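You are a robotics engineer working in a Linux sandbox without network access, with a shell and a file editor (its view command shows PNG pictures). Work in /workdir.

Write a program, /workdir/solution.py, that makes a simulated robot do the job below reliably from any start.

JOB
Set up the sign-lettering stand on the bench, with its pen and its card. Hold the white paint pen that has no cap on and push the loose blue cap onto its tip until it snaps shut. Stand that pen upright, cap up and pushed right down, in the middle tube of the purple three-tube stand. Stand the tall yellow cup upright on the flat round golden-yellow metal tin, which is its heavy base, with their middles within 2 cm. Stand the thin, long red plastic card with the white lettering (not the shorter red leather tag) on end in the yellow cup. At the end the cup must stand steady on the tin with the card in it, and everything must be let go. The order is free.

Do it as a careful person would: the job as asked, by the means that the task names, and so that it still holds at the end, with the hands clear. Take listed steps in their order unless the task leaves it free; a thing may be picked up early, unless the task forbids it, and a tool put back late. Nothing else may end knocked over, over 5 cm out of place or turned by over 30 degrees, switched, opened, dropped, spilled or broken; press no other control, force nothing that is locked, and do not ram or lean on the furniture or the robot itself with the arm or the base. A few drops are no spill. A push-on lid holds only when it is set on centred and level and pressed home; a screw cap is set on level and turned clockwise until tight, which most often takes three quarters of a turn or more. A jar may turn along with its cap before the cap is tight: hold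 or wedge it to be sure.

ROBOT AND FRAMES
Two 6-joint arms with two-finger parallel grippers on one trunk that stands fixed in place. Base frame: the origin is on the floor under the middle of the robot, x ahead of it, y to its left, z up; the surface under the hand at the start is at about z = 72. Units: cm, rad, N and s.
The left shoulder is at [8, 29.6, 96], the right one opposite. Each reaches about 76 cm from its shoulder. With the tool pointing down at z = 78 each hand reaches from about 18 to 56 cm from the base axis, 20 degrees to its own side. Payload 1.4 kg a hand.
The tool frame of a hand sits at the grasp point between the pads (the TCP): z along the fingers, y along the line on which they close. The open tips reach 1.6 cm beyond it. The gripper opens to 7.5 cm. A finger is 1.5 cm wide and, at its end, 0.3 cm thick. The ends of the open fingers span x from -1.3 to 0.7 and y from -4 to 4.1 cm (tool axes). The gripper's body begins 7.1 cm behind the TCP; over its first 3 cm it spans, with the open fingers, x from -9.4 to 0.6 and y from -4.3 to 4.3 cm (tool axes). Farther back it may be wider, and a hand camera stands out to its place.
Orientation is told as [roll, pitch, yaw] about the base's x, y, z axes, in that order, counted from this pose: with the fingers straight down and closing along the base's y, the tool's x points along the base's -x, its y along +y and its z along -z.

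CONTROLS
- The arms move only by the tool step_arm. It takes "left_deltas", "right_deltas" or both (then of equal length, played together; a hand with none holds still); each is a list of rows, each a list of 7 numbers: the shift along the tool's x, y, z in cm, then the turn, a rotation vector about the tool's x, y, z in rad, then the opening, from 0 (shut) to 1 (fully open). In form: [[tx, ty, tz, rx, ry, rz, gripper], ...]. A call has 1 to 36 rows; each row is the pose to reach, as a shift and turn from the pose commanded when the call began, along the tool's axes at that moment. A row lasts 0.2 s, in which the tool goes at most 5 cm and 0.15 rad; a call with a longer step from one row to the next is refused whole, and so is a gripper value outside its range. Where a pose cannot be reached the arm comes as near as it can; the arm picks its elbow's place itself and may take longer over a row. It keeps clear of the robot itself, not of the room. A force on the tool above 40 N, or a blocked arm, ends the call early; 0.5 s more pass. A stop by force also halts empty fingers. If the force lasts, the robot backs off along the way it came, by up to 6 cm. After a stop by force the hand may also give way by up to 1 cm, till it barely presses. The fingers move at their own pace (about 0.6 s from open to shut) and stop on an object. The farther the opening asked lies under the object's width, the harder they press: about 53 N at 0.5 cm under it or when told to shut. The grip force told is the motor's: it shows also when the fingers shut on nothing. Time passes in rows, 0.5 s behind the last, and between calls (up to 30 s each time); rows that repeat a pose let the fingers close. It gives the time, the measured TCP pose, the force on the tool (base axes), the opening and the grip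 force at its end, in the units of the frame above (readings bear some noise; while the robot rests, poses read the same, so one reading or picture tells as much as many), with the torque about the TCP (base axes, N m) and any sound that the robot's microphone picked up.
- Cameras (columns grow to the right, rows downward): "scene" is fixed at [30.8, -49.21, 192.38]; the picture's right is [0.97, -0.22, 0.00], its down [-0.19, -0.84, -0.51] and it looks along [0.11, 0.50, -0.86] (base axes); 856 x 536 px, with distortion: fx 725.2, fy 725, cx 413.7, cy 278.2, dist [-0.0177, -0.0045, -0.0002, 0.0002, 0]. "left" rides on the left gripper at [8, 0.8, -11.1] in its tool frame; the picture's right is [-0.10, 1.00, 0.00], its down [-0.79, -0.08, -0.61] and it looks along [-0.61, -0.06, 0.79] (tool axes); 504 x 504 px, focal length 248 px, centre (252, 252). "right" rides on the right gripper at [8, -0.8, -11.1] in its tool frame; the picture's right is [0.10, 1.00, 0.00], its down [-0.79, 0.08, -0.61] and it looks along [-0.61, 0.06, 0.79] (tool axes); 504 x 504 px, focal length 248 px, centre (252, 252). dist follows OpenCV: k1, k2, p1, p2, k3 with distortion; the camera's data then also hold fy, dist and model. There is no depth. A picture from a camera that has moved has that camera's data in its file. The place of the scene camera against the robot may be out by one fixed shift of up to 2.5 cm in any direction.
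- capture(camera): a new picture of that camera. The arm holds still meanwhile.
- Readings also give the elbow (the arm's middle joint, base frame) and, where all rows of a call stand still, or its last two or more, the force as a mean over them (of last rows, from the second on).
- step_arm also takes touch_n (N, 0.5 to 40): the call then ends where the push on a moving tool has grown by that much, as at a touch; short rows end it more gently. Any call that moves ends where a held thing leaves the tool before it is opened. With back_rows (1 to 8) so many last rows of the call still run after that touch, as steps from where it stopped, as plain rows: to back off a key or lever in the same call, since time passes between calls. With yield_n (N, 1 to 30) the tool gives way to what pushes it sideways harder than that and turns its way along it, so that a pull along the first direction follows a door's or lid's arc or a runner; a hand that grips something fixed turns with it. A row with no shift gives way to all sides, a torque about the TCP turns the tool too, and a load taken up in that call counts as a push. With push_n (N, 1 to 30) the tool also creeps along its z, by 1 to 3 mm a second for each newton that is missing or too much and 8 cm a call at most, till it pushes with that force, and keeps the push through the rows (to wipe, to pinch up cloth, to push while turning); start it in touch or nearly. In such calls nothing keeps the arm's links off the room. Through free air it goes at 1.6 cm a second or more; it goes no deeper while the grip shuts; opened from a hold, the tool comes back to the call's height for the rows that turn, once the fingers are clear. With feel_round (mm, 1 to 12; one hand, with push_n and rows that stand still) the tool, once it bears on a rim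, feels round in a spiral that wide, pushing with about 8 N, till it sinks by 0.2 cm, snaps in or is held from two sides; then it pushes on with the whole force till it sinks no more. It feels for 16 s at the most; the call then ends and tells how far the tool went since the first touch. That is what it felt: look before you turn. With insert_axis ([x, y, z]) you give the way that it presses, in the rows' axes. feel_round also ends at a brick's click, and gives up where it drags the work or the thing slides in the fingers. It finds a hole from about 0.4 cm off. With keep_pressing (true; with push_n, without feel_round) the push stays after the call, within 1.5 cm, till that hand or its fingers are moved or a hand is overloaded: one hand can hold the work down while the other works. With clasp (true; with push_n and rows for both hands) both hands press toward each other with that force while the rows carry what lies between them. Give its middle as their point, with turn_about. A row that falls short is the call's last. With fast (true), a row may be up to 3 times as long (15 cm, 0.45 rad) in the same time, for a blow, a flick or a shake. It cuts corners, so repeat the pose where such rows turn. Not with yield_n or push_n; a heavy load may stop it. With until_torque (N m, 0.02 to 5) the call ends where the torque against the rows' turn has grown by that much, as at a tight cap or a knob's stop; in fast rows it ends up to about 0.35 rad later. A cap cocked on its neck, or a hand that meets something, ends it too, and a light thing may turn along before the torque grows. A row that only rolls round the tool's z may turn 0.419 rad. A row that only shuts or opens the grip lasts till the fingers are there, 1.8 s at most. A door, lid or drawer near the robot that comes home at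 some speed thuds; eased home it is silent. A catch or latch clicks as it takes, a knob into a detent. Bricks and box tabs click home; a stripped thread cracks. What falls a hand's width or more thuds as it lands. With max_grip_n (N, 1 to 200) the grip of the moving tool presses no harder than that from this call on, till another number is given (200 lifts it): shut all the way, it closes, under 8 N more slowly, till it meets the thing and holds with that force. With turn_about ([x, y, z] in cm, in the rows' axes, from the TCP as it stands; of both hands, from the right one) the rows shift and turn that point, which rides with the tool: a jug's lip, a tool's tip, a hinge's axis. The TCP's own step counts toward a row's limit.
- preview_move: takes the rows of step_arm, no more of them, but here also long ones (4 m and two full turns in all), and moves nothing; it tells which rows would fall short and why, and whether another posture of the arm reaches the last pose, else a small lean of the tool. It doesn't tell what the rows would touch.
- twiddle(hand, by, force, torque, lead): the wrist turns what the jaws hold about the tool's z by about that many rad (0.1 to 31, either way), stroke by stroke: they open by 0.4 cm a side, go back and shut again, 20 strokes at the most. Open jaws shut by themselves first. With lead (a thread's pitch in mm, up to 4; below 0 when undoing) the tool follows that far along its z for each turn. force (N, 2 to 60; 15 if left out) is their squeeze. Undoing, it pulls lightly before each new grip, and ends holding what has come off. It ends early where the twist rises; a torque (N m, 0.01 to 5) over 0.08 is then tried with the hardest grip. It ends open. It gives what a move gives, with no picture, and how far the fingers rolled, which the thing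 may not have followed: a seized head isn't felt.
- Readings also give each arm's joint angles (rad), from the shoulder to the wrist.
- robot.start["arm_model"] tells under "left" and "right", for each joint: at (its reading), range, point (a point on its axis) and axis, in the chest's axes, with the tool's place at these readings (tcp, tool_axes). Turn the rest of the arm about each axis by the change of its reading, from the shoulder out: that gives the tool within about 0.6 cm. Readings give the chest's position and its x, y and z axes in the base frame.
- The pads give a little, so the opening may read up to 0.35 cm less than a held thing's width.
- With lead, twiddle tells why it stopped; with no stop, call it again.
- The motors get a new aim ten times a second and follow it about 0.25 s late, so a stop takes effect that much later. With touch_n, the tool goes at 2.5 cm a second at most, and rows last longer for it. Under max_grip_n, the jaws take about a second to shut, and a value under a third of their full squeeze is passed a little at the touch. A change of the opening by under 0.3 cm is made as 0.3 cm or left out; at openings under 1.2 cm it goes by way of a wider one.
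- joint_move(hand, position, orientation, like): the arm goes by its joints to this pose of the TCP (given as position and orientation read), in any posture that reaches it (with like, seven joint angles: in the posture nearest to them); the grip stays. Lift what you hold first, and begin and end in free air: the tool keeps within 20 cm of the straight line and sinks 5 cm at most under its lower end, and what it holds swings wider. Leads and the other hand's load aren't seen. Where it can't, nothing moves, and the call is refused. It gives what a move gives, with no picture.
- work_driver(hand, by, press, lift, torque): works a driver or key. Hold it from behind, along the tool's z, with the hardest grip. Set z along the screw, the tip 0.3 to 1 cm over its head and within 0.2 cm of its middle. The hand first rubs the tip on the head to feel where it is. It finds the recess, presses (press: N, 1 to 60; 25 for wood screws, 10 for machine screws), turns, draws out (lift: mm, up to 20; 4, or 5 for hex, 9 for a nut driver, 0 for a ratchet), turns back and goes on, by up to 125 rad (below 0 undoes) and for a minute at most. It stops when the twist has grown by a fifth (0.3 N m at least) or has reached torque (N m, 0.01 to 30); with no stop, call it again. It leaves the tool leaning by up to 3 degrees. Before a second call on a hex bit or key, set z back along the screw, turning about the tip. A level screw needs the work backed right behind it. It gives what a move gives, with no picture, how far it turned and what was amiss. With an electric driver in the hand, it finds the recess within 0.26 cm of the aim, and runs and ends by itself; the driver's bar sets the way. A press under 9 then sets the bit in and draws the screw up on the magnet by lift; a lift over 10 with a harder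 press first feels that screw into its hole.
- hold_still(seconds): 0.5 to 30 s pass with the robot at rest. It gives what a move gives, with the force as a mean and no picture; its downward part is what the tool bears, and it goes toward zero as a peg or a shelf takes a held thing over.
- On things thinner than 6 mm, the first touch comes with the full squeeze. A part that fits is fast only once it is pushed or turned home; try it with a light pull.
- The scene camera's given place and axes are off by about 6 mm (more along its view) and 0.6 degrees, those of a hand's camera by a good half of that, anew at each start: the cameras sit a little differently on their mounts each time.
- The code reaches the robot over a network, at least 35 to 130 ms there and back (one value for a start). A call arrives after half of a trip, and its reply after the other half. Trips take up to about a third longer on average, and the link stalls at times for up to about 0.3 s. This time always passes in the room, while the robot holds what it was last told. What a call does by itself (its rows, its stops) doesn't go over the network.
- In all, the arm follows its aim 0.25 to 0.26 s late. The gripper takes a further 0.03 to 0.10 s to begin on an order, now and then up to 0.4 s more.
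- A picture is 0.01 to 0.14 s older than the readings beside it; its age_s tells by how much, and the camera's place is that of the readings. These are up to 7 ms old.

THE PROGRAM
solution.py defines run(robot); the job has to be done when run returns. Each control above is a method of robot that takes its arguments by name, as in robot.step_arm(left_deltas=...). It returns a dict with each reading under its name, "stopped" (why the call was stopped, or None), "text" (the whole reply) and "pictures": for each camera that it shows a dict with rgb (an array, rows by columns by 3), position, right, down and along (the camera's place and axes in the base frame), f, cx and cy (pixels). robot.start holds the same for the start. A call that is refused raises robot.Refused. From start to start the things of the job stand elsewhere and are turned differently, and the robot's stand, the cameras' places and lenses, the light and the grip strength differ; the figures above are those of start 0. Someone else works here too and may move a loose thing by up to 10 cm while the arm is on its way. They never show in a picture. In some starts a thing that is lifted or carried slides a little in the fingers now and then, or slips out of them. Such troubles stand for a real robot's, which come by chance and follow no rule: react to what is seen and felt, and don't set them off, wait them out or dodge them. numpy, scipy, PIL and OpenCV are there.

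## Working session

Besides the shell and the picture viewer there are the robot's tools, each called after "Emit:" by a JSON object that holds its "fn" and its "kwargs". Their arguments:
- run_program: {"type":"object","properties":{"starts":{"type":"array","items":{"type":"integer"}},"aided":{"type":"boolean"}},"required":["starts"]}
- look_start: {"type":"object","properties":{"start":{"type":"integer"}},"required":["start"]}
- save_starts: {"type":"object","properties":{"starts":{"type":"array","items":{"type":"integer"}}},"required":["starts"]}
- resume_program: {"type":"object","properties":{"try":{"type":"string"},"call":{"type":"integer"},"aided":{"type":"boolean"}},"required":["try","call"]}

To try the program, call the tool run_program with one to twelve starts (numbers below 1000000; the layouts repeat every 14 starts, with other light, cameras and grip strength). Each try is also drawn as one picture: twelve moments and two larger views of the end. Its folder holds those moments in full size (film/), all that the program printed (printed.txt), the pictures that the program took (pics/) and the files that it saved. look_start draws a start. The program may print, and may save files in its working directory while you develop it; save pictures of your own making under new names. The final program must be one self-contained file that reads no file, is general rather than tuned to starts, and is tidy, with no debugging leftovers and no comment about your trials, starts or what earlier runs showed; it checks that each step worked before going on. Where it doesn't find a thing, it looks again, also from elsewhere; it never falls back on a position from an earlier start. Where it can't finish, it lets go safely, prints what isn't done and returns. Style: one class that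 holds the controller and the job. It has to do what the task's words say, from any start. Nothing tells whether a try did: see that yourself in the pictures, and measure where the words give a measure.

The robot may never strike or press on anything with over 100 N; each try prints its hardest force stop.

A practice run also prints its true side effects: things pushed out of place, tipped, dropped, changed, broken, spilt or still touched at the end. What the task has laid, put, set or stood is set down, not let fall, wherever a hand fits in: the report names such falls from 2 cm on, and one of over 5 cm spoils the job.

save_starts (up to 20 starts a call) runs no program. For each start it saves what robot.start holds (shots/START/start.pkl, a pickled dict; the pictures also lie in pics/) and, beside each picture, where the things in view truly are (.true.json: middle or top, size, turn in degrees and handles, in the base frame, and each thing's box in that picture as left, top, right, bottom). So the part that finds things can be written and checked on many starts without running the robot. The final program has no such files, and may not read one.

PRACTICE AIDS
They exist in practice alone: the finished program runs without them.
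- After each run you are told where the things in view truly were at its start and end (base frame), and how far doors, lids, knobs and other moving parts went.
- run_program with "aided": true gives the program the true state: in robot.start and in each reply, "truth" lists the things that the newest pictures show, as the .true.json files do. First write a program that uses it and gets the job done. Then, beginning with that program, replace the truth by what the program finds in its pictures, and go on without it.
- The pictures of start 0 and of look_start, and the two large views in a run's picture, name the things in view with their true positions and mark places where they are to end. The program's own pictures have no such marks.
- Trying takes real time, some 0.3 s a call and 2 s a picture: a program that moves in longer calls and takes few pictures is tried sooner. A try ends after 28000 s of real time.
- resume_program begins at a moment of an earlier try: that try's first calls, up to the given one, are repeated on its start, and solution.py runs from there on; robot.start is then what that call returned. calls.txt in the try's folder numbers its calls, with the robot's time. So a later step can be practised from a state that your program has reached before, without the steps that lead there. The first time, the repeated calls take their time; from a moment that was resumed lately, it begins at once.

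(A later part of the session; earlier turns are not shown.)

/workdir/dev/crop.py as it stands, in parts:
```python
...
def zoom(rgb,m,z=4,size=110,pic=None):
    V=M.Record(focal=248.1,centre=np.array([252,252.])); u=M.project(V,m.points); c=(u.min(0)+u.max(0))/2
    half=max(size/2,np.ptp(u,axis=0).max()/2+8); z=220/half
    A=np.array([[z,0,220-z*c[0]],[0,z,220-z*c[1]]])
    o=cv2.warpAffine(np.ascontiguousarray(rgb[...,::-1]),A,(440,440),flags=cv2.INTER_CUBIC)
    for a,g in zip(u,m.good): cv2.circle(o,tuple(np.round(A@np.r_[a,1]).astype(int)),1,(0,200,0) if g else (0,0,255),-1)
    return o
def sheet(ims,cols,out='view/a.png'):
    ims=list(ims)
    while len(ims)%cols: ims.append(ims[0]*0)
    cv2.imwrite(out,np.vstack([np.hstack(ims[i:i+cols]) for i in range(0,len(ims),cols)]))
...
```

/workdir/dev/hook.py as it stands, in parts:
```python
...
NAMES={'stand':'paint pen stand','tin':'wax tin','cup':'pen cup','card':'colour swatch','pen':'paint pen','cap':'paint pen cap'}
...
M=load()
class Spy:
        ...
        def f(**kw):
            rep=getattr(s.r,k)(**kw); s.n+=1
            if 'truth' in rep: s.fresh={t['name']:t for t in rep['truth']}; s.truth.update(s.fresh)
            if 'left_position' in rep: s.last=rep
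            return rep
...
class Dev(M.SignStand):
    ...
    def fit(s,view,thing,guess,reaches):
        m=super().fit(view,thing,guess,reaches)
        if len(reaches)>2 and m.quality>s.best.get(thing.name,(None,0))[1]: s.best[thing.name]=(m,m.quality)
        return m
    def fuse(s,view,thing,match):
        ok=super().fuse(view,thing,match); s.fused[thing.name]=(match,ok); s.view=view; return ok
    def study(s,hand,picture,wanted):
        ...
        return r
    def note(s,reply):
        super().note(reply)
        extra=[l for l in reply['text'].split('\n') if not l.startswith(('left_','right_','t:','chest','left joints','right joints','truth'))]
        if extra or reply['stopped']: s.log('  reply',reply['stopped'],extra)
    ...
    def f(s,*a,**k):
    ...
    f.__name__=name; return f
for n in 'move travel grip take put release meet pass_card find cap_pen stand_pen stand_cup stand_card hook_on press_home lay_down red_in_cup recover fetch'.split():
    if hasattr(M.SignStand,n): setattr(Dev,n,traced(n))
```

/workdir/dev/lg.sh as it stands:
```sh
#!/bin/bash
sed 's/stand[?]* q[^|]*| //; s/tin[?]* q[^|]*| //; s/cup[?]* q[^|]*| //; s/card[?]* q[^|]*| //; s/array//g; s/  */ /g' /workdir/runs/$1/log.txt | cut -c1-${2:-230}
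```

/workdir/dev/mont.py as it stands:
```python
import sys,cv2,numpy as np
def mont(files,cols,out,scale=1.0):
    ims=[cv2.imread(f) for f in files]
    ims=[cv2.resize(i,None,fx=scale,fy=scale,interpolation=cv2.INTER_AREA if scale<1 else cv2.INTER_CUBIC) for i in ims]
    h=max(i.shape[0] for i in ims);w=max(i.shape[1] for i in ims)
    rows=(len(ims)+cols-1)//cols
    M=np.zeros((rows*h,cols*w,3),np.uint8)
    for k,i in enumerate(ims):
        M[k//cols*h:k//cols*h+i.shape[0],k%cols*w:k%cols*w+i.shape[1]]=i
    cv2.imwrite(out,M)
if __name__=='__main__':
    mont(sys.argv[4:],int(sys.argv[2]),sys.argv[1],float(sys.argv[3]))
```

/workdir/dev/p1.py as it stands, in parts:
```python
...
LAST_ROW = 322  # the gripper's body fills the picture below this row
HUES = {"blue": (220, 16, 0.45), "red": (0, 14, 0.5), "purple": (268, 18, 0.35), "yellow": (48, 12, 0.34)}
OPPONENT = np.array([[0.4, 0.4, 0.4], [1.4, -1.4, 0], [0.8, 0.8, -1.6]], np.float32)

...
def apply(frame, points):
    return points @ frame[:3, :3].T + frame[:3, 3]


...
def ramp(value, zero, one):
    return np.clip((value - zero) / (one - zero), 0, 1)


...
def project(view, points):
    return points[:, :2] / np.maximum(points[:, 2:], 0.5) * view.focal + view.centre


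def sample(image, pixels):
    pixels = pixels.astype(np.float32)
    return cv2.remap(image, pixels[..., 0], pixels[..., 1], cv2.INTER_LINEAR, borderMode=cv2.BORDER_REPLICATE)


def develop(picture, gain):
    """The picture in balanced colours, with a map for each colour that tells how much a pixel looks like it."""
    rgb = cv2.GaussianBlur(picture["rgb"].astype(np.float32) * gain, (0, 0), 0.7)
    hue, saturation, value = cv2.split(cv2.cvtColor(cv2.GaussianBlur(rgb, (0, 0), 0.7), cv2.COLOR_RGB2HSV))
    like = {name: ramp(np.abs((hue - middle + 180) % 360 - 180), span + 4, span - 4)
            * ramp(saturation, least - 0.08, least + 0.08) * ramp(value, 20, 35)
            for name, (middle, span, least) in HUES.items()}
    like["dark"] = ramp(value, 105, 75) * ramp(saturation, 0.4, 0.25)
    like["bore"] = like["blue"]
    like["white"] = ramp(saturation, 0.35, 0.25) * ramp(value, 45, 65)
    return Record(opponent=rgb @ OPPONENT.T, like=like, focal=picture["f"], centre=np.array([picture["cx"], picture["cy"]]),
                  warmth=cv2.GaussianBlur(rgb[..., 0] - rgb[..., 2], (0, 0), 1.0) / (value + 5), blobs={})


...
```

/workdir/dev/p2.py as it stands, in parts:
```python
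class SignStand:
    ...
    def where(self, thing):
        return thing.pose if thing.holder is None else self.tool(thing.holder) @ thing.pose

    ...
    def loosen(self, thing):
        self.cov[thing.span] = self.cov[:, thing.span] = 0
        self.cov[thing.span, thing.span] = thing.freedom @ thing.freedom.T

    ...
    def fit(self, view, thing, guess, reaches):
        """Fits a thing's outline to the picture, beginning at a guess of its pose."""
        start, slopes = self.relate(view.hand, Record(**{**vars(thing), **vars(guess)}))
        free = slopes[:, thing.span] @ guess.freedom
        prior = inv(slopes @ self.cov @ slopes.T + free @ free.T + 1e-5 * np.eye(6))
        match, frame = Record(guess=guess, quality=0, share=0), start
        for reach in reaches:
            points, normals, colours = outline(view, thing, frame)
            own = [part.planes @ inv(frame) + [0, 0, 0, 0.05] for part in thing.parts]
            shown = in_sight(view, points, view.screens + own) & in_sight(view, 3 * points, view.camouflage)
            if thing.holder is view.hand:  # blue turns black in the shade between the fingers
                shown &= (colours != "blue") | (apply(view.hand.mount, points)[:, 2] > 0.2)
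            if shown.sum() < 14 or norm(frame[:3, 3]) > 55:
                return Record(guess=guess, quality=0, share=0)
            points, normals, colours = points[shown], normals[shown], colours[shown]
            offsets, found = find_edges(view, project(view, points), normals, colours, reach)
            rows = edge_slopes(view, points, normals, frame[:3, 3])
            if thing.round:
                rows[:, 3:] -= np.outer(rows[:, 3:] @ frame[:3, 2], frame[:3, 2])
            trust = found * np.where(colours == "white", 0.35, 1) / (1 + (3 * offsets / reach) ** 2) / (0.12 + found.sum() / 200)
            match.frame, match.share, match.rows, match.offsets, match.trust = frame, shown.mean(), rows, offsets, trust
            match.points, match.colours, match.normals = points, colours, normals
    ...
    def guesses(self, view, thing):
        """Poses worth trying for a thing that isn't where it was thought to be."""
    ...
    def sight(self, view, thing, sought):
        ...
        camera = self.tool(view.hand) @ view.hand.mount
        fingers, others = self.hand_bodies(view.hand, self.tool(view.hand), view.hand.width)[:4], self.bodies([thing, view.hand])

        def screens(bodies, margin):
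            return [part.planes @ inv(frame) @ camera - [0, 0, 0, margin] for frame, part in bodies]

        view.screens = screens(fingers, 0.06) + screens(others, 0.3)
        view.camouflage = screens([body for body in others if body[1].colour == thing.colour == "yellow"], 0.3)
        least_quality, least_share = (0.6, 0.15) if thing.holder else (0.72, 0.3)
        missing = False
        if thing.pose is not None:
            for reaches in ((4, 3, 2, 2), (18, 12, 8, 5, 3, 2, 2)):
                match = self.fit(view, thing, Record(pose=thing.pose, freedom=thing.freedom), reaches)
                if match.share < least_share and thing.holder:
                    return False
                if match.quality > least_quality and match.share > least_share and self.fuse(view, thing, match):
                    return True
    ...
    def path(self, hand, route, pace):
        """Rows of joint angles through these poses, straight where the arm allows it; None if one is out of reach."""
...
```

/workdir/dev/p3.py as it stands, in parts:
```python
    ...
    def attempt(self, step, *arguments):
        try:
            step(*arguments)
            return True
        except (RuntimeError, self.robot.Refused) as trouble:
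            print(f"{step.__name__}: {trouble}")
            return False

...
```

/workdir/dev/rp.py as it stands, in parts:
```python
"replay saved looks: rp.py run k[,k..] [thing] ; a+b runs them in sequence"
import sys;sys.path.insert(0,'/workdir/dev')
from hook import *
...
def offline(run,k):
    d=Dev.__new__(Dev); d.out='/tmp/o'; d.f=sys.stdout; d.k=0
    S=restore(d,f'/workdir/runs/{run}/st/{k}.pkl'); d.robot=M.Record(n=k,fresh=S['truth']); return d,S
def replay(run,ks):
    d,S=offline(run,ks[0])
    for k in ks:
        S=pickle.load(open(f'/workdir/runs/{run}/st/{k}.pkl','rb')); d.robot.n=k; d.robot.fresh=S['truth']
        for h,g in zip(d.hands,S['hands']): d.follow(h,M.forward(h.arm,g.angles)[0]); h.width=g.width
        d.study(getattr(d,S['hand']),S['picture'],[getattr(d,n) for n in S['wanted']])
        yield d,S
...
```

```bash
cd /workdir; sed -n 46,50p runs/013_start1/log.txt | sed 's/array//g; s/  */ /g' | cut -c1-260; cat dev/crop.py; python3 - <<'EOF'
import sys;sys.path.insert(0,'/workdir/dev')
import rp,cv2
from rp import *
ims=[]
for run,k in (('013_start0',50),('013_start3',44),('013_start1',23),('013_start0',44)):
    for d,S in replay(run,[k]):
        m=d.best['cap'][0]; ims.append(zoom(S['picture']['rgb'],m))
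        cv2.imwrite(f'/tmp/f_{run}_{k}.png',d.img)
sheet(ims,4)
EOF
python3 dev/mont.py view/b.png 2 0.7 /tmp/f_013_start0_50.png /tmp/f_013_start3_44.png
```

```text
[42] look l ['cap'] True 0.1s stand q1.00 s0.6 m1[0.22 0.09 0.02] | tin q1.00 s0.8 m1[0.26 0. 0.02] | card q1.00 s0.4 m1[ 0.15 0.15 -0.05] | pen? q0.54 s0.7 m-1 | cap q0.98 s1.0 m2[ 0.22 -0.02 -0.01]
[43] move left [41.8 6.2 75.7] err [-0. 0.11 0.02] [-0.1 -0.1 0.2] F[-2.4, 0.5, 2.2]
[44] look l ['cap'] False 0.2s stand q1.00 s0.6 m0[0.26 0.13 0.02] | tin q1.00 s0.6 m0[0.33 0.04 0.01] | card? q1.00 s0.2 m-1 | pen q0.74 s0.4 m9[ 0.42 0.19 -0.01] | cap? q0.66 s1.0 m-1
[45] move left [39.9 7. 79.2] err [ 0.02 -0.03 -0.18] [-0.1 0.1 -0.3] F[3.3, -1.7, -2.1]
[46] look l ['cap'] True 0.1s stand q0.98 s0.7 m2[0.25 0.13 0.02] | tin q0.97 s0.8 m1[0.32 0.04 0.01] | card q1.00 s0.5 m0[ 0.17 0.17 -0.05] | pen? q0.66 s0.6 m-1 | cap q1.00 s1.0 m1[ 0.26 0. -0.01]
import sys;sys.path.insert(0,'dev')
from hook import *
os.makedirs('/tmp/o',exist_ok=True)
def zoom(rgb,m,z=4,size=110,pic=None):
    V=M.Record(focal=248.1,centre=np.array([252,252.])); u=M.project(V,m.points); c=(u.min(0)+u.max(0))/2
    half=max(size/2,np.ptp(u,axis=0).max()/2+8); z=220/half
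    A=np.array([[z,0,220-z*c[0]],[0,z,220-z*c[1]]])
    o=cv2.warpAffine(np.ascontiguousarray(rgb[...,::-1]),A,(440,440),flags=cv2.INTER_CUBIC)
    for a,g in zip(u,m.good): cv2.circle(o,tuple(np.round(A@np.r_[a,1]).astype(int)),1,(0,200,0) if g else (0,0,255),-1)
    return o
def sheet(ims,cols,out='view/a.png'):
    ims=list(ims)
    while len(ims)%cols: ims.append(ims[0]*0)
    cv2.imwrite(out,np.vstack([np.hstack(ims[i:i+cols]) for i in range(0,len(ims),cols)]))
if __name__=='__main__':
  ims=[]
  for s,ks in((9,(4,6,8,10,14,26,30,49)),):
    L=pickle.load(open(f'runs/003_start{s}/log.pkl','rb'))
    d=Dev(M.Record(start=L[0]))
    for h in d.hands: d.study(h,L[0]['pictures'][h.name],())
    for k,r in enumerate(L[1:]):
        d.robot.n=k+1
        if r['tag']=='move': d.note(r)
        elif r['tag']=='cap':
            h=d.left if r['cam']=='left' else d.right
            d.study(h,r['pictures'][h.name],[])
            if k+1 in ks: ims.append(zoom(r['pictures'][h.name]['rgb'],d.best['pen'][0]))
  sheet(ims,4)
[50] look l ['cap'] False 0.3s stand q0.96 s0.5 m0[0.6 0.19 0.02] | tin q0.73 s0.4 m1[0.5 0.11 0.01] | cup q0.96 s0.5 m3[ 0.7  0.45 -0.01] | card? q0.61 s1.0 m-1 | pen? q0.71 s0.9 m-1 | cap? q0.71 s1.0 m-1
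[44] look l ['cap'] False 0.2s stand q0.95 s0.5 m1[0.18 0.52 0.02] | tin? q0.65 s0.6 m-1 | pen q0.79 s0.5 m2[ 0.26 0.41 -0.03] | cap? q0.59 s1.0 m-1
[23] look r ['cap'] True 0.1s pen? q0.62 s0.4 m-1 | cap q0.83 s1.0 m2[ 0.35 -0.12 0.03]
[44] look l ['cap'] True 0.1s stand q0.94 s0.6 m1[0.61 0.2 0.02] | tin q0.94 s0.6 m2[0.51 0.11 0.01] | cup q0.89 s0.7 m2[ 0.73 0.47 -0.01] | card? q0.60 s1.0 m-1 | pen? q0.68 s0.9 m-1 | cap q1.00 s1.0 m2[0.42 0.1 0.01]
```

View /workdir/view/a.png

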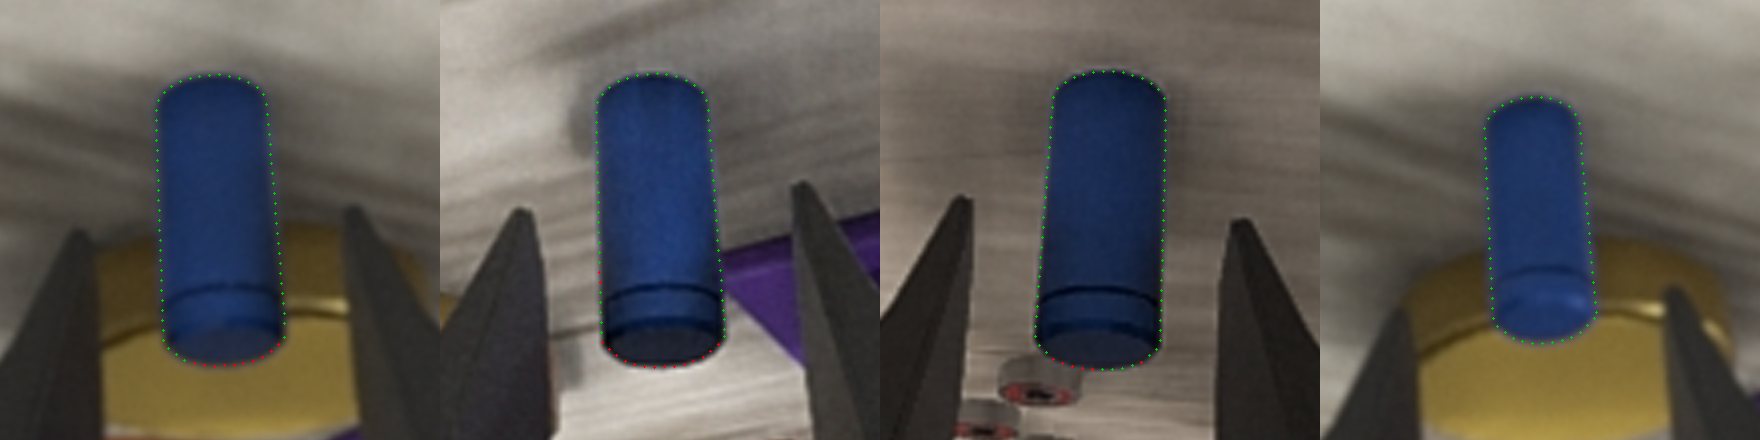

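View /workdir/view/b.png

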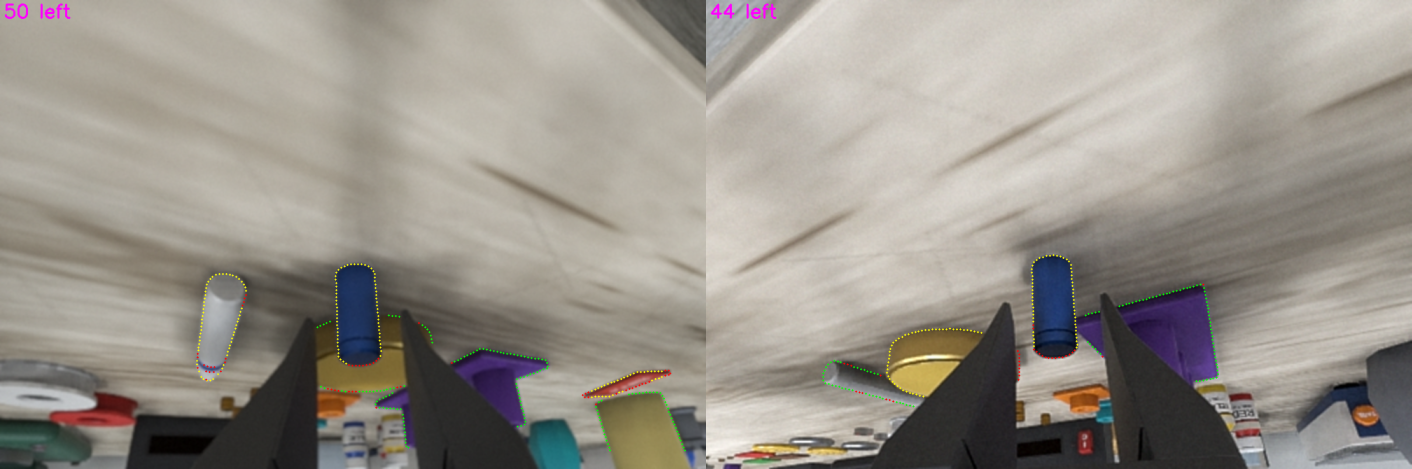

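```bash
cd /workdir; python3 - <<'EOF' | grep -v look
import sys;sys.path.insert(0,'/workdir/dev')
from rp import *
for run,k in (('013_start0',50),('013_start3',44),('013_start1',44)):
    for d,S in replay(run,[k]):
        m=d.best['cap'][0]; v=d.view; u=M.project(v,m.points)-2*m.normals
        rgb=cv2.GaussianBlur(S['picture']['rgb'].astype(np.float32)*v.hand.gain,(0,0),1); hsv=cv2.cvtColor(rgb,cv2.COLOR_RGB2HSV)
        bad=m.good<0.5
        print(run,m.good.mean(),M.sample(hsv,u[bad][None])[0][::2].round(2).tolist(), M.apply(v.hand.mount,m.points[bad])[:,2].round(1))
EOF
dev/lg.sh 013_start2 200 | sed -n '38,200p'
```

```text
013_start0 0.8648648648648649 [[224.49000549316406, 0.38999998569488525, 52.869998931884766], [226.75999450683594, 0.3199999928474426, 60.36000061035156], [225.4499969482422, 0.3199999928474426, 62.810001373291016], [225.50999450683594, 0.33000001311302185, 63.040000915527344], [225.8699951171875, 0.3199999928474426, 62.459999084472656]] [0.3 0.2 0.3 0.4 0.4 0.4 0.4 0.4 0.4 0.3]
013_start3 0.7866666666666666 [[224.8800048828125, 0.3700000047683716, 38.77000045776367], [221.77999877929688, 0.30000001192092896, 46.95000076293945], [226.1699981689453, 0.27000001072883606, 47.880001068115234], [224.6699981689453, 0.27000001072883606, 49.599998474121094], [226.2100067138672, 0.25999999046325684, 49.31999969482422], [222.57000732421875, 0.28999999165534973, 47.310001373291016], [227.38999938964844, 0.2800000011920929, 34.029998779296875], [220.58999633789062, 0.3400000035762787, 61.790000915527344]] [0.4 0.3 0.2 0.3 0.3 0.4 0.4 0.3 0.3 0.3 0.2 0.2 0.3 0.2 0.8 1. ]
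013_start1 0.8378378378378378 [[223.44000244140625, 0.3400000035762787, 38.0099983215332], [226.63999938964844, 0.3100000023841858, 41.7599983215332], [225.0, 0.3100000023841858, 42.36000061035156], [225.14999389648438, 0.3400000035762787, 43.0], [223.63999938964844, 0.3400000035762787, 44.33000183105469], [224.89999389648438, 0.3799999952316284, 42.810001373291016]] [0.2 0.3 0.4 0.4 0.4 0.4 0.4 0.4 0.3 0.2 0.3 0.2]
[32] grip left 3.7199999999999998 w 3.7 f 0.1
[33] travel left [39.3 5.3 81.2] err [-0.11 0.02 -0.13] [ 0.1 -0.1 -0.1] F[0.2, -0.3, 2.0]
[34] look l ['cap'] True 0.1s pen? q0.58 s0.8 m-1 | cap q1.00 s1.0 m1[0.2 0.17 0. ]
[37] move left [40.5 4.3 78.6] err [ 0.06 -0.1 -0.03] [-0. 0. -0.1] F[2.1, -2.1, -0.4]
[38] look l ['cap'] True 0.1s pen? q0.52 s0.7 m-1 | cap q1.00 s1.0 m1[ 0.19 0.19 -0. ]
[40] move left [41.7 3.3 75.8] err [ 0.11 -0.06 0.03] [ 0. -0. 0.1] F[-2.8, 2.2, 1.8]
[41] look l ['cap'] True 0.1s pen? q0.68 s0.5 m-1 | cap q1.00 s1.0 m1[ 0.18 0.21 -0.01]
[42] move left [42. 3.1 75.1] err [-0.16 0.13 -0.01] [0.1 0.2 0.1] F[-2.6, 3.0, 1.1]
[43] grip left 0 200 w 1.61 f 59.0
[44] move left [42. 3.1 76.7] err [-0.11 0.07 -0.21] [0.2 0.1 0.1] F[-0.3, 1.0, -2.0]
[45] look l ['cap'] True 0.1s pen? q0.58 s0.5 m-1 | cap q1.00 s0.4 m0[ 0.22 0.17 -0.06]
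[45] take left cap True
[45] fetch left cap 
[45] lay_down right 
[46] travel left [41. 14.3 78. ] err [-0.14 0.03 -0.14] [0.4 0.3 0.2] F[3.1, -2.2, -2.2]
[47] grip right 3.58 w 3.61 f 0.0
[48] travel right [47. -9.8 80.3] err [-0.05 0.18 0.2 ] [0.2 0. 0.1] F[-0.1, 0.3, 2.2]
[49] look r ['pen'] True 0.1s pen q0.93 s1.0 m1[ 0.32 0.17 -0.01]
[50] move right [48. -9.8 77.5] err [-0.07 0.04 0.1 ] [-0.1 0.2 0.2] F[-4.1, -1.9, 0.5]
[51] look r ['pen'] True 0.1s pen q0.94 s1.0 m2[ 0.32 0.16 -0.01]
[52] move right [49.1 -9.8 74.4] err [-0.04 -0.02 0.1 ] [0.1 0.1 0. ] F[-5.8, -2.9, 0.7]
[53] look r ['pen'] True 0.1s pen q0.95 s1.0 m2[ 0.32 0.19 -0.02]
[54] move right [49.4 -9.7 73.6] err [-0.17 -0.05 0.3 ] [0. 0.1 0. ] F[-6.5, -2.8, 3.3]
[55] grip right 0 200 w 1.45 f 58.7
[56] move right [49.2 -9.8 75.4] err [-0.05 -0.13 -0.39] [-0.1 0.4 -0.1] F[1.4, 0.4, -2.4]
[57] look r ['pen'] True 0.1s pen q0.97 s0.7 m0[0.2 0.23 0.06]
[57] take right pen True
[57] fetch right pen 
[57] fetch left cap 
[57] fetch right pen 
[58] travel left [41. 29.3 78. ] err [-0.05 -0.02 -0.18] [0.3 0.1 0.1] F[-0.9, -1.3, -1.1]
[60] travel right [40.2 5.3 83.7] err [ 0.02 -0.14 -0.04] [-0.5 -0.4 -0.1] F[-7.2, -1.1, 1.8]
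[61] look r ['pen'] True 0.1s pen q0.70 s0.7 m1[ 0.17 -0.13 0.09] | cap q0.87 s0.6 m3[ 0.2 0.55 -0.02]
[63] travel left [46.4 17.2 88.1] err [-0.09 0.08 -0.15] [0.4 0.1 0.1] F[-2.8, 0.4, 0.3]
[63] meet right 1 . 
[64] look l ['pen', 'cap'] True 0.1s pen q0.71 s0.8 m4[0.15 0.17 0.13] | cap q1.00 s0.4 m10[0.01 0.31 0.16]
[65] look r ['pen', 'cap'] True 0.1s pen q0.74 s0.7 m2[0.07 0.01 0.08] | cap q0.95 s0.3 m11[-0.03 0.25 0.13]
[66] move left [46. 14.9 87.9] err [-0.1 0.06 0.04] [-0.2 0. 0.1] F[-7.2, 0.2, 0.2]
[67] look l ['pen', 'cap'] True 0.1s pen q0.88 s0.8 m10[0.06 0.3 0.07] | cap q1.00 s0.4 m5[0.04 0.28 0.08]
[68] look r ['pen', 'cap'] True 0.1s pen q0.71 s0.7 m3[0.04 0.12 0.07] | cap q0.91 s0.3 m2[0.04 0.27 0.06]
[70] move left [45.2 13.6 87.3] err [-0.04 0.03 0.06] [ 0.1 -0. -0.1] F[5.6, 0.3, -1.3]
[71] look l ['pen', 'cap'] True 0.1s pen q0.91 s0.7 m6[0.07 0.22 0.14] | cap q0.96 s0.4 m5[-0.04 0.35 0.14]
[72] look r ['pen', 'cap'] True 0.1s pen q0.70 s0.7 m4[0.03 0.04 0.1 ] | cap q1.00 s0.2 m3[-0.04 0.33 0.1 ]
[75] move left [44.7 12.8 87. ] err [-0.03 0.05 -0.02] [ 0.1 -0.1 -0.1] F[7.2, -0.3, -0.4]
[76] look l ['pen', 'cap'] True 0.1s pen q0.95 s0.6 m2[0.07 0.22 0.11] | cap q1.00 s0.4 m1[0. 0.27 0.15]
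[79] look l ['pen', 'cap'] True 0.1s pen q0.72 s0.5 m7[0.15 0.14 0.11] | cap q1.00 s0.4 m1[0.04 0.22 0.11]
[79] hook_on 0 True [0.05 0.07 3.51] [-0.71 -1.31]
[81] reply None ['heard: snap']
[84] look l ['pen', 'cap'] True 0.1s pen q0.99 s0.5 m6[0.13 0.37 0.26] | cap q1.00 s0.2 m1[0.08 0.32 0.22]
[84] press_home True [-0.01 -0.1 3.27] [ 0.05 -0.26]
[85] grip right 3.05 w 3.06 f 0.1
[86] move right [41.4 2.9 84.3] err [0.03 0.1 0.24] [ 0.4 -0.2 0.1] F[0.2, 0.0, 0.7]
[86] release right 
[87] look r ['pen'] True 0.1s pen q0.68 s0.9 m0[0.08 0.16 0.08]
[88] look l ['pen'] True 0.1s pen q0.98 s0.7 m2[0.01 0.29 0.06]
[88] cap_pen 
[88] fetch left pen 
[90] travel right [ 33. -26. 96.] err [ 0.17 0.03 -0.08] [ 0.2 -0.3 0. ] F[1.9, 1.1, 0.2]
[92] travel left [53.8 10.4 91.3] err [-0.15 0.23 -0.42] [0.4 1. 0.1] F[8.4, -2.6, -0.3]
[93] look l ['stand', 'pen'] True 0.1s pen q0.69 s0.7 m5[0.06 0.33 0.15]
[99] move left [53.9 10.4 89.9] err [0.08 0.08 0.06] [ 0.1 -0.1 0.1] F[0.8, -0.5, -0.5]
[100] look l ['stand', 'pen'] True 0.1s pen q0.69 s0.7 m4[0.11 0.36 0.17]
[101] move left [54. 10.4 87.7] err [-0.03 0.08 0.15] [0.1 0. 0.1] F[0.1, 0.5, 0.9]
[102] move left [54. 10.4 84.1] err [ 0.15 -0.05 1.23] [-0.2 -0.6 0.1] F[3.5, -0.9, 7.0]
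[104] grip left 3.21 w 3.19 f 0.1
[105] move left [51.3 11.5 91.1] err [ 0.11 0.02 -0.26] [ 0.1 0.1 -0. ] F[4.4, -1.6, -0.6]
[105] release left 
[105] put pen 
[106] look l ['pen', 'stand'] True 0.1s pen q0.76 s0.7 m0[-0.08 0.36 0.2 ]
[106] stand_pen 
[106] lay_down left 
[107] grip left 8.4 w 7.46 f 0.0
[108] travel left [46.4 28.7 85.2] err [ 0.07 0.19 -0.09] [0.3 0.2 0. ] F[4.1, -0.9, -0.5]
[109] look l ['cup'] True 0.1s pen q0.81 s0.7 m10[-0.03 0.35 0.11]
[114] move left [47.8 28.8 82.6] err [-0.03 0. -0.15] [-0. 0.2 0.1] F[3.7, 0.2, 0.5]
[115] look l ['cup'] True 0.1s pen q0.92 s0.6 m6[-0.03 0.35 0.09]
[117] move left [49.5 28.7 79.7] err [ 0.06 0.06 -0.02] [ 0. -0. 0.2] F[-2.2, 0.2, 1.0]
[118] look l ['cup'] True 0.1s pen? q0.69 s0.2 m-1
[119] move left [49.8 28.7 79.1] err [-0.14 0.08 0.05] [-0. 0.3 -0.2] F[-3.2, 0.9, 0.8]
[120] grip left 0 200 w 6.18 f 60.2
[121] move left [49.8 28.7 80.7] err [-0.42 0.03 -0.49] [0.2 1.1 0. ] F[0.3, 0.7, -2.9]
[122] look l ['cup'] True 0.1s pen? q0.79 s0.2 m-1
[122] take left cup True
[124] travel left [49. -1.1 83.1] err [-0.22 0.18 -0.27] [0.3 0.3 0.3] F[-5.1, 3.0, -1.1]
[125] look l ['tin', 'cup'] True 0.1s pen? q0.68 s0.3 m-1
[127] move left [49.1 -1.2 82.1] err [-0.02 0.06 -0.04] [ 0.2 -0. -0.2] F[-5.9, 3.2, 0.1]
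[128] look l ['tin', 'cup'] True 0.1s pen? q0.67 s0.2 m-1
[129] move left [49.1 -1.2 81.2] err [ 0.01 -0.03 0.33] [-0. -0.2 0.2] F[2.3, -0.9, 2.1]
[131] grip left 7.76 w 7.48 f 0.1
[132] move left [46.5 0.4 87.3] err [-0.04 0.05 -0.38] [0.2 0.2 0. ] F[4.7, -3.0, -1.1]
[132] release left 
[132] put cup 
[133] look l ['cup', 'tin'] True 0.1s pen q0.75 s0.7 m4[-0.04 0.34 0.09]
[133] stand_cup 
[133] lay_down left 
[134] grip left 4.95 w 4.97 f 0.1
[135] travel left [37.2 32.9 80.3] err [ 0.06 -0.08 0.02] [-0. 0.2 0.1] F[0.2, -1.0, 2.5]
[136] look l ['card'] True 0.1s card q0.93 s1.0 m1[-0.1 0.44 -0.04]
[137] move left [37.4 31.9 77.5] err [-0.16 0.01 -0.05] [0. 0.3 0.2] F[0.7, 1.4, 2.0]
[138] look l ['card'] True 0.1s card q0.97 s1.0 m2[-0.1 0.44 -0.04]
[141] move left [37.7 30.8 74.4] err [ 0.04 -0.08 -0.05] [-0. 0.2 0.1] F[-3.1, 0.7, 1.6]
[142] look l ['card'] True 0.1s card q1.00 s1.0 m1[-0.1 0.44 -0.04]
[143] move left [37.8 30.5 73.6] err [-0.06 0.02 0.25] [-0.1 -0.1 0.2] F[-0.2, 1.0, 5.1]
[144] grip left 0 25 w 2.9 f 22.7
[145] move left [37.7 30.6 75.3] err [-0.12 0.03 -0.11] [0.1 0.1 0.1] F[1.2, 1.1, -2.1]
[146] look l ['card'] True 0.1s card q0.98 s0.8 m0[-0.11 0.43 -0. ]
[146] take left card True
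[146] lay_down right 
[147] grip right 2.3 w 2.27 f 0.0
[149] travel left [39.4 -3.8 84.1] err [-0.13 0.15 -0.08] [0.5 0.1 0.1] F[-3.2, 2.2, 0.4]
[150] look l ['card'] True 0.1s card q1.00 s0.8 m2[ 0.03 0.22 -0.05]
[151] travel right [ 45.3 -14.9 86.5] err [0.21 0.04 0.12] [-0.3 -0.5 0. ] F[-2.7, -0.2, 1.7]
[151] meet left -1 . 
[152] look r ['card'] True 0.1s pen q0.86 s0.6 m3[-0.04 0.34 0.09]
[154] move right [ 41.7 -12. 86.1] err [ 0.07 0.02 -0.09] [-0.1 -0.1 -0.2] F[2.5, 0.2, -1.8]
[155] look r ['card'] True 0.1s pen q0.83 s0.3 m4[-0.04 0.34 0.09]
[158] move right [ 41.8 -10.8 85.3] err [ 0. -0.06 -0.02] [-0.1 0.1 -0. ] F[-2.0, 0.6, -0.5]
[159] look r ['card'] True 0.1s pen? q0.74 s0.3 m-1
[160] move right [41.9 -9.1 84.2] err [-0.03 -0.01 -0.12] [0. 0.2 0. ] F[0.8, -0.8, 0.7]
[161] grip right 0 200 w 0.31 f 59.3
[162] grip left 4.5 w 4.51 f 0.0
[163] move left [40.3 1. 88.2] err [ 0.01 -0.04 -0.23] [0.5 0.2 0.2] F[0.8, -1.8, -1.7]
[163] release left 
[164] look r ['card'] True 0.1s pen q0.78 s0.6 m8[-0.04 0.34 0.09]
[164] pass_card 
[165] travel left [33. 26. 96.] err [-0.06 -0. 0.01] [-0.3 0.2 0.3] F[-2.3, 0.4, -3.7]
[167] travel right [49.7 -0.9 91.9] err [-0.04 0.12 0.01] [ 0.2 -0.2 0.2] F[0.7, 0.4, 1.3]
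[168] look r ['cup', 'card'] True 0.1s pen q0.79 s0.7 m6[-0.03 0.34 0.08]
[169] move right [49.8 -0.9 90.5] err [ 0.03 -0.02 0.25] [ 0.1 -0.2 0.2] F[-0.1, 0.9, 2.1]
[170] look r ['cup', 'card'] True 0.1s pen q0.78 s0.7 m4[-0.04 0.34 0.08]
[171] move right [49.7 -0.9 88.4] err [ 0.11 -0.14 0.24] [-0.1 -0. -0.1] F[-1.0, 0.7, 2.1]
[172] move right [49.7 -0.9 81.3] err [0.14 0.13 0.31] [ 0.5 -0.5 -0. ] F[2.1, 0.5, 2.0]
[174] grip right 1.31 w 1.3 f 0.0
[175] move right [46.8 -2.3 87. ] err [ 0.13 0.14 -0.4 ] [-0. 0.2 0.2] F[4.5, 3.0, -0.2]
[175] release right 
[175] put card 
[176] travel right [47.7 -2. 91.9] err [ 0. -0.09 -0.06] [-0.3 0. -0.1] F[-5.1, -4.3, -2.3]
[177] look r ['cup'] True 0.1s pen q0.73 s0.7 m3[-0.05 0.34 0.08]
[177] red_in_cup True
[177] stand_card 
[177] lay_down left 
[178] travel left [33. 26. 96.] err [0.02 0. 0.07] [-0. -0.2 -0.1] F[-1.1, 0.8, -0.6]
[178] lay_down right 
[179] travel right [ 33. -26. 96.] err [0.16 0.01 0.01] [-0. -0.1 -0.2] F[1.9, 0.9, 1.0]
```

View /workdir/runs/013_start2/film.png

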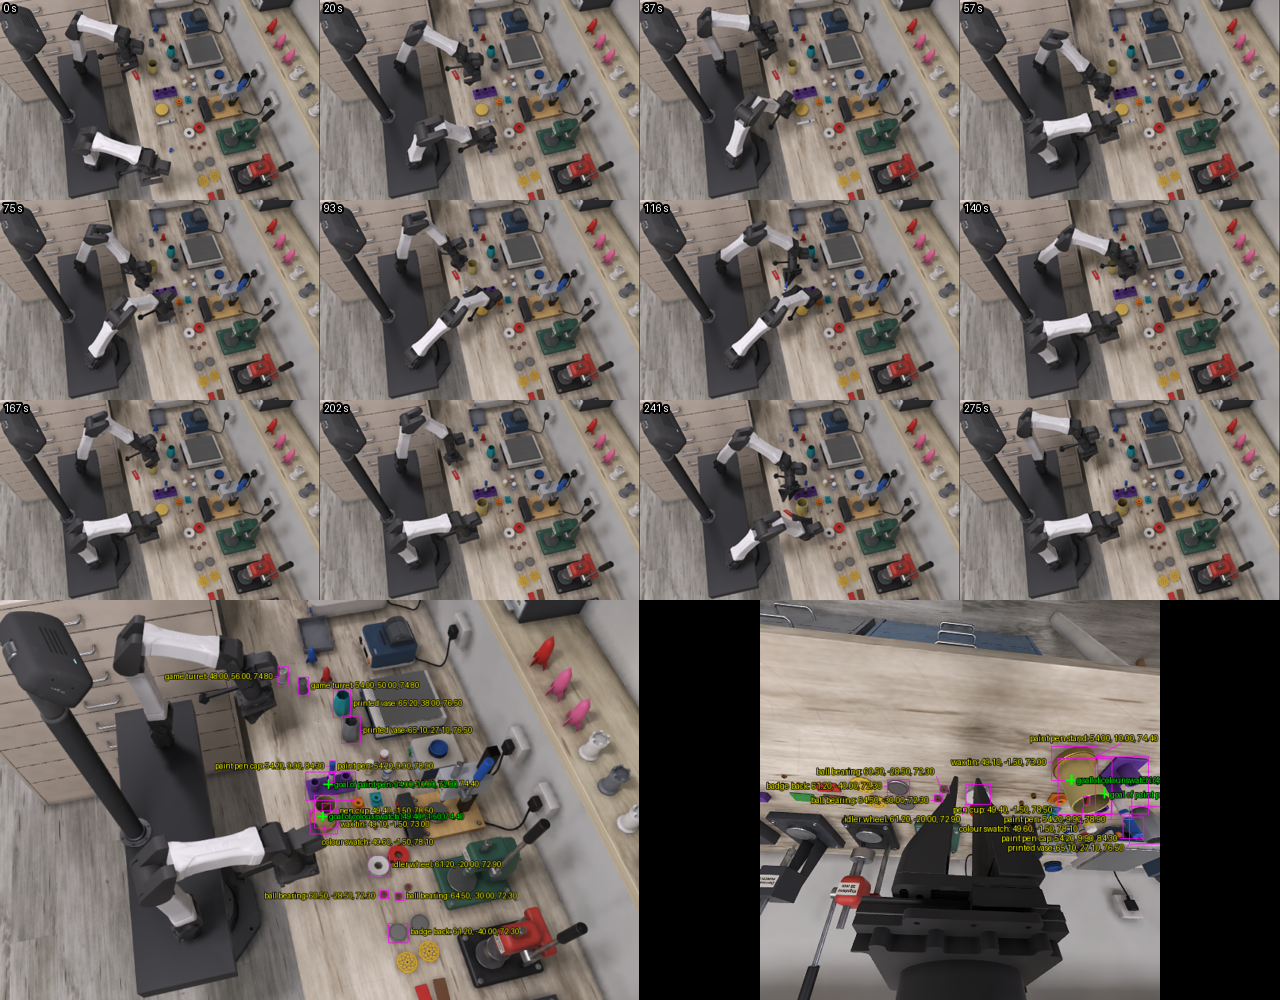

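```bash
cd /workdir; python3 - <<'EOF' | grep -v look
import sys;sys.path.insert(0,'/workdir/dev')
from rp import *
ims=[]
for run,k in [('013_start2',k) for k in(38,61,72,87,93,125)]+[('013_start1',k) for k in (11,42)]:
    for d,S in replay(run,[k]):
        m=d.best['pen'][0]; ims.append(zoom(S['picture']['rgb'],m)); print(k,m.quality,m.good.mean(),(m.good>0).mean())
sheet(ims,4)
EOF
```

```text
38 0.522264705882353 0.5514705882352942 0.5882352941176471
61 0.6974899866488651 0.6448598130841121 0.8130841121495327
72 0.6995193591455273 0.6355140186915887 0.8130841121495327
87 0.6833931992337166 0.6493055555555556 0.7708333333333334
93 0.6887896825396825 0.6527777777777778 0.9236111111111112
125 0.6799999999999999 0.66875 0.9
11 0.7556603773584905 0.6932773109243697 0.7058823529411765
42 0.5408372365339578 0.5245901639344263 0.5737704918032787
```

View /workdir/view/a.png

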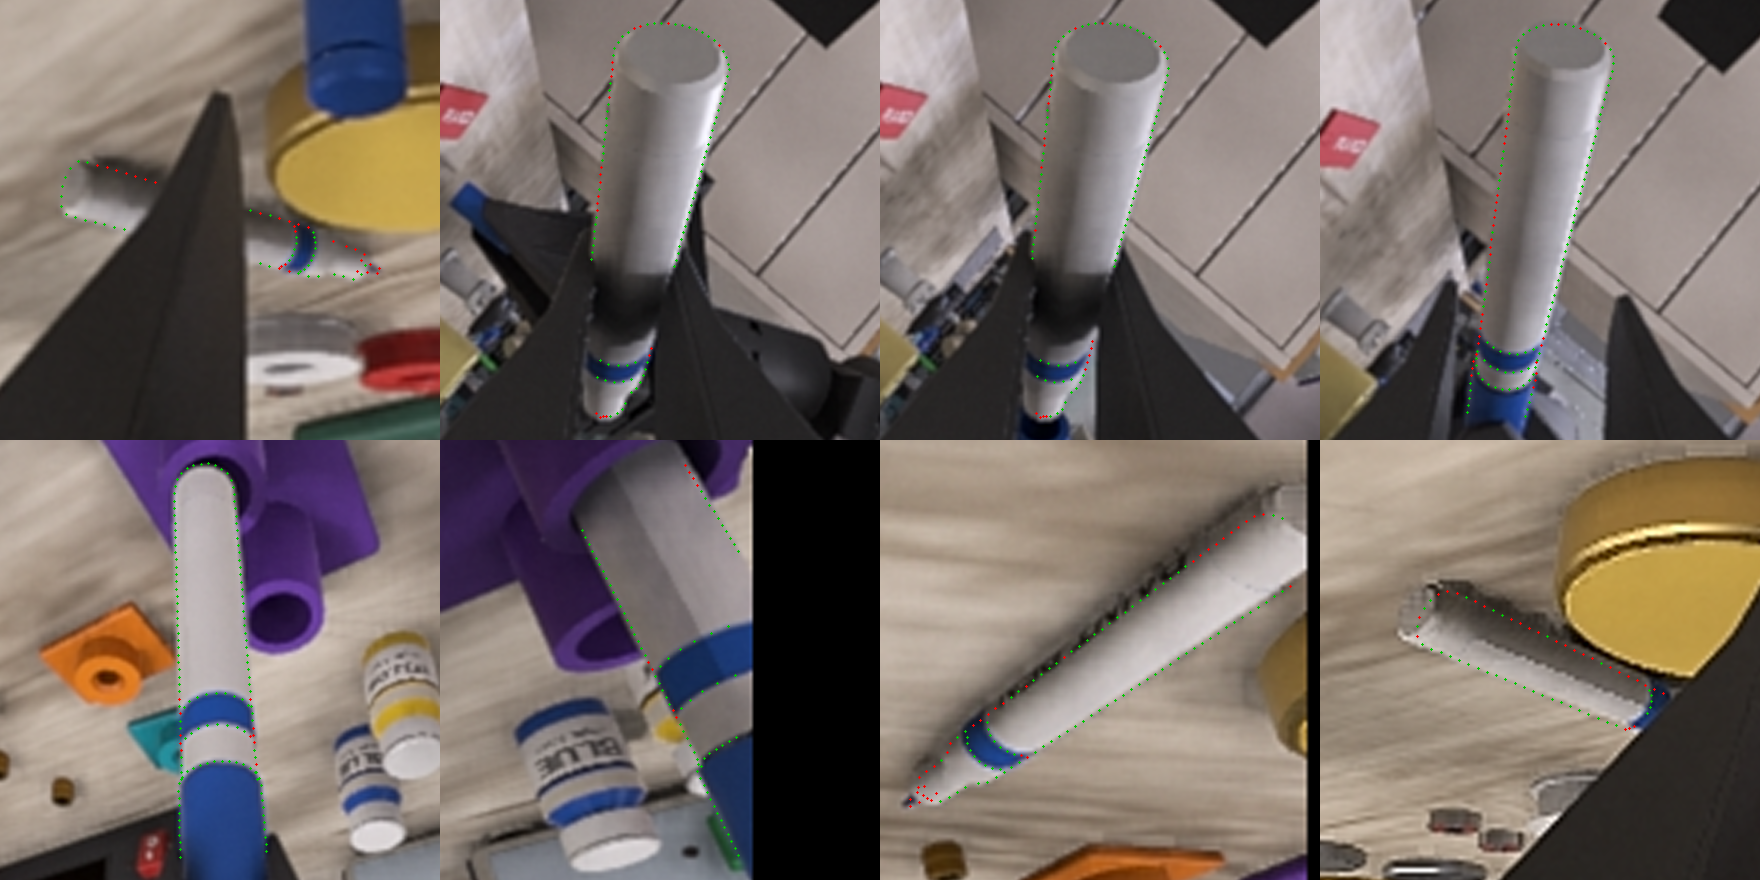

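```bash
cd /workdir; python3 - <<'EOF'
p=open('dev/p1.py').read()
p=p.replace('''    like = {name: ramp(np.abs((hue - middle + 180) % 360 - 180), span + 4, span - 4)
            * ramp(saturation, least - 0.08, least + 0.08) * ramp(value, 20, 35)
            for name, (middle, span, least) in HUES.items()}
''','''    like = {name: ramp(np.abs((hue - middle + 180) % 360 - 180), span + 4, span - 4) * ramp(value, 20, 35)
            * ramp(saturation * (1 + fading * ramp(value, 90, 60)), least - 0.08, least + 0.08)
            for name, (middle, span, least, fading) in HUES.items()}
''')
p=p.replace('''HUES = {"blue": (220, 16, 0.45), "red": (0, 14, 0.5), "purple": (268, 18, 0.35), "yellow": (48, 12, 0.34)}''','''# Each colour's hue and its span, its least saturation, and how much of that it loses in the shade.
HUES = {"blue": (220, 16, 0.45, 0.8), "red": (0, 14, 0.5, 0), "purple": (268, 18, 0.35, 0), "yellow": (48, 12, 0.34, 0)}''')
open('dev/p1.py','w').write(p)
p=open('dev/p2.py').read()
a=p.index('        least_quality, least_share = (0.6'); b=p.index('    def fuse(')
p=p[:a]+'''        sought = sought or thing.pose is None
        least_quality, least_share = (0.6, 0.15) if thing.holder else (0.72 if sought else 0.82, 0.3)
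        near = NO_MATCH
        if thing.pose is not None:
            known = Record(pose=thing.pose, freedom=thing.freedom)
            near = self.fit(view, thing, known, (4, 3, 2, 2))
            if near.share < least_share and thing.holder:
                return False
            wide = near if near.quality > 0.9 else self.fit(view, thing, known, (18, 12, 8, 5, 3, 2, 2))
            for match in (wide, near) if wide.quality > near.quality + 0.08 else (near, wide):
                if match.quality > least_quality and match.share > least_share and self.fuse(view, thing, match):
                    return True
        missing = near.share > 0.5 and near.quality < 0.35
        if not sought and not missing:
            return False
        rough = sorted((self.fit(view, thing, guess, (10, 5)) for guess in self.guesses(view, thing)), key=lambda m: -m.quality)
        fine = [self.fit(view, thing, match.guess, (10, 8, 5, 4, 3, 2, 2)) for match in rough[:5] if match.quality > 0.25]
        for match in sorted(fine, key=lambda m: -m.quality * min(m.share, 0.8)):
            if match.quality > least_quality + 0.04 and match.share > 1.8 * least_share:
                before = thing.pose, thing.freedom
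                thing.pose, thing.freedom = match.guess.pose, match.guess.freedom
                self.loosen(thing)
                if self.fuse(view, thing, match):
                    return True
                thing.pose, thing.freedom = before
        if near.share > least_share and near.good.mean() > 0.6:
            return self.fuse(view, thing, near)
        thing.doubt = max(thing.doubt, int(missing))
        return False

'''+p[b:]
p=p.replace('''        match, frame = Record(guess=guess, quality=0, share=0), start''','''        match, frame = Record(guess=guess), start''')
p=p.replace('''                return Record(guess=guess, quality=0, share=0)''','''                return NO_MATCH''')
open('dev/p2.py','w').write(p)
p=open('dev/p1.py').read()
p=p.replace('''OPPONENT =''','''NO_MATCH = Record(quality=0, share=0)
OPPONENT =''')
open('dev/p1.py','w').write(p)
p=open('dev/hook.py').read()
p=p.replace('''    def note(s,reply):''','''    def attempt(s,step,*a):
        if getattr(s,'fails',0)>=s.maxfail and step.__name__ not in('park','lay_down','recover'): return False
        r=super().attempt(step,*a); s.fails=getattr(s,'fails',0)+(not r); return r
    def recover(s):
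        if getattr(s,'fails',0)<s.maxfail: super().recover()
    maxfail=4
    def note(s,reply):''').replace(" red_in_cup recover fetch"," red_in_cup fetch")
open('dev/hook.py','w').write(p)
EOF
cat > dev/reg.py <<'EOF'
"replay all saved looks of runs: lists wanted things not seen / large errors"
import sys,glob,io;sys.path.insert(0,'/workdir/dev')
import rp
from rp import *
cv2.imwrite=lambda *a:None
def one(f):
    run,k=f.split('/')[-3],int(f.split('/')[-1][:-4]); d,S=offline(run,k); d.f=io.StringIO()
    old={t.name:(None if t.pose is None else d.where(t)[:3,3].copy(),t.doubt) for t in d.things}
    W=[getattr(d,n) for n in S['wanted']]; ok=d.study(getattr(d,S['hand']),S['picture'],W); out=[]
    for t in d.things:
        seen=d.fused.get(t.name,(0,False))[1]; T=S['truth'].get(NAMES[t.name]); q=d.best.get(t.name,(None,0))[1]
        if t.name in S['wanted'] and not seen: out.append(f'{t.name} UNSEEN q{q:.2f}'+(f' s{d.best[t.name][0].share:.2f}' if q else ''))
        elif t.name in S['wanted'] and q<(0.62 if t.holder else 0.74): out.append(f'{t.name} weak q{q:.2f}')
        if t.doubt>old[t.name][1]: out.append(f'{t.name} DOUBT')
        if seen and T and 'centre' in T:
            e=np.linalg.norm(d.where(t)[:3,3]-T['centre']); e0=9 if old[t.name][0] is None else np.linalg.norm(old[t.name][0]-T['centre'])
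            if e>e0+0.4 or e>1.8: out.append(f'{t.name} ERR {e0:.1f}->{e:.1f} q{q:.2f}')
    return f'{run} {k} {S["hand"][0]} '+'; '.join(out) if out else None
if __name__=='__main__':
    from multiprocessing import Pool
    lim=int(os.environ.get('LIM',9999))
    fs=[f for a in sys.argv[1:] for r in sorted(glob.glob(f'/workdir/runs/{a}*')) for f in sorted(glob.glob(r+'/st/*.pkl'),key=lambda f:int(f.split('/')[-1][:-4])) if int(f.split('/')[-1][:-4])<lim]
    with Pool(2) as P:
        for r in P.imap(one,fs):
            if r: print(r)
    print(len(fs),'looks')
EOF
export OMP_NUM_THREADS=1 OPENBLAS_NUM_THREADS=1; time LIM=180 python3 dev/reg.py 013
```

```text
013_start0 4 r stand DOUBT
229 looks
real	0m17.899s
user	0m34.663s
sys	0m0.229s
```

```bash
cd /workdir; export OMP_NUM_THREADS=1 OPENBLAS_NUM_THREADS=1; python3 dev/rp.py 013_start0 4; python3 dev/reg.py 005 007 009 010 011 012; cat > dev/stub.py <<'EOF'
import sys
sys.path.insert(0,'/workdir/dev')
import hook
def run(robot):
    hook.Dev(robot).run()
EOF
```

```text
[4] look r [] True 0.5s stand? q0.26 s0.8 m-1 | tin q1.00 s0.8 m1[0.34 0.3 0.01] | pen q0.80 s1.0 m5[ 0.68 0.27 -0.01] | cap q1.00 s1.0 m1[ 0.99 -0.05 -0. ]
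005_start1 16 l stand UNSEEN q0.40 s1.00
005_start1 18 r stand UNSEEN q0.00
005_start1 103 r cap UNSEEN q0.00
005_start1 112 r cap UNSEEN q0.00
005_start1 121 r cap UNSEEN q0.00
005_start1 127 r cap UNSEEN q0.00
005_start1 130 r cap UNSEEN q0.00
005_start1 133 r cap UNSEEN q0.00
007_start1 96 r cap UNSEEN q0.00
007_start1 99 r cap UNSEEN q0.00
007_start1 102 r cap UNSEEN q0.00
007_start1 105 r cap UNSEEN q0.00
009_start1 110 l cap UNSEEN q0.00
009_start1 112 l pen UNSEEN q0.47 s0.82
009_start1 114 l pen UNSEEN q0.38 s0.73; pen DOUBT
009_start1 116 l pen UNSEEN q0.51 s0.81; pen DOUBT
009_start1 118 l pen UNSEEN q0.37 s0.85; pen DOUBT
012_start1 210 r cup DOUBT
012_start1 215 l cup ERR 1.7->2.4 q0.82
012_start1 217 l cup UNSEEN q0.71 s0.58
012_start1 219 l cup UNSEEN q0.46 s0.64
147 looks
```

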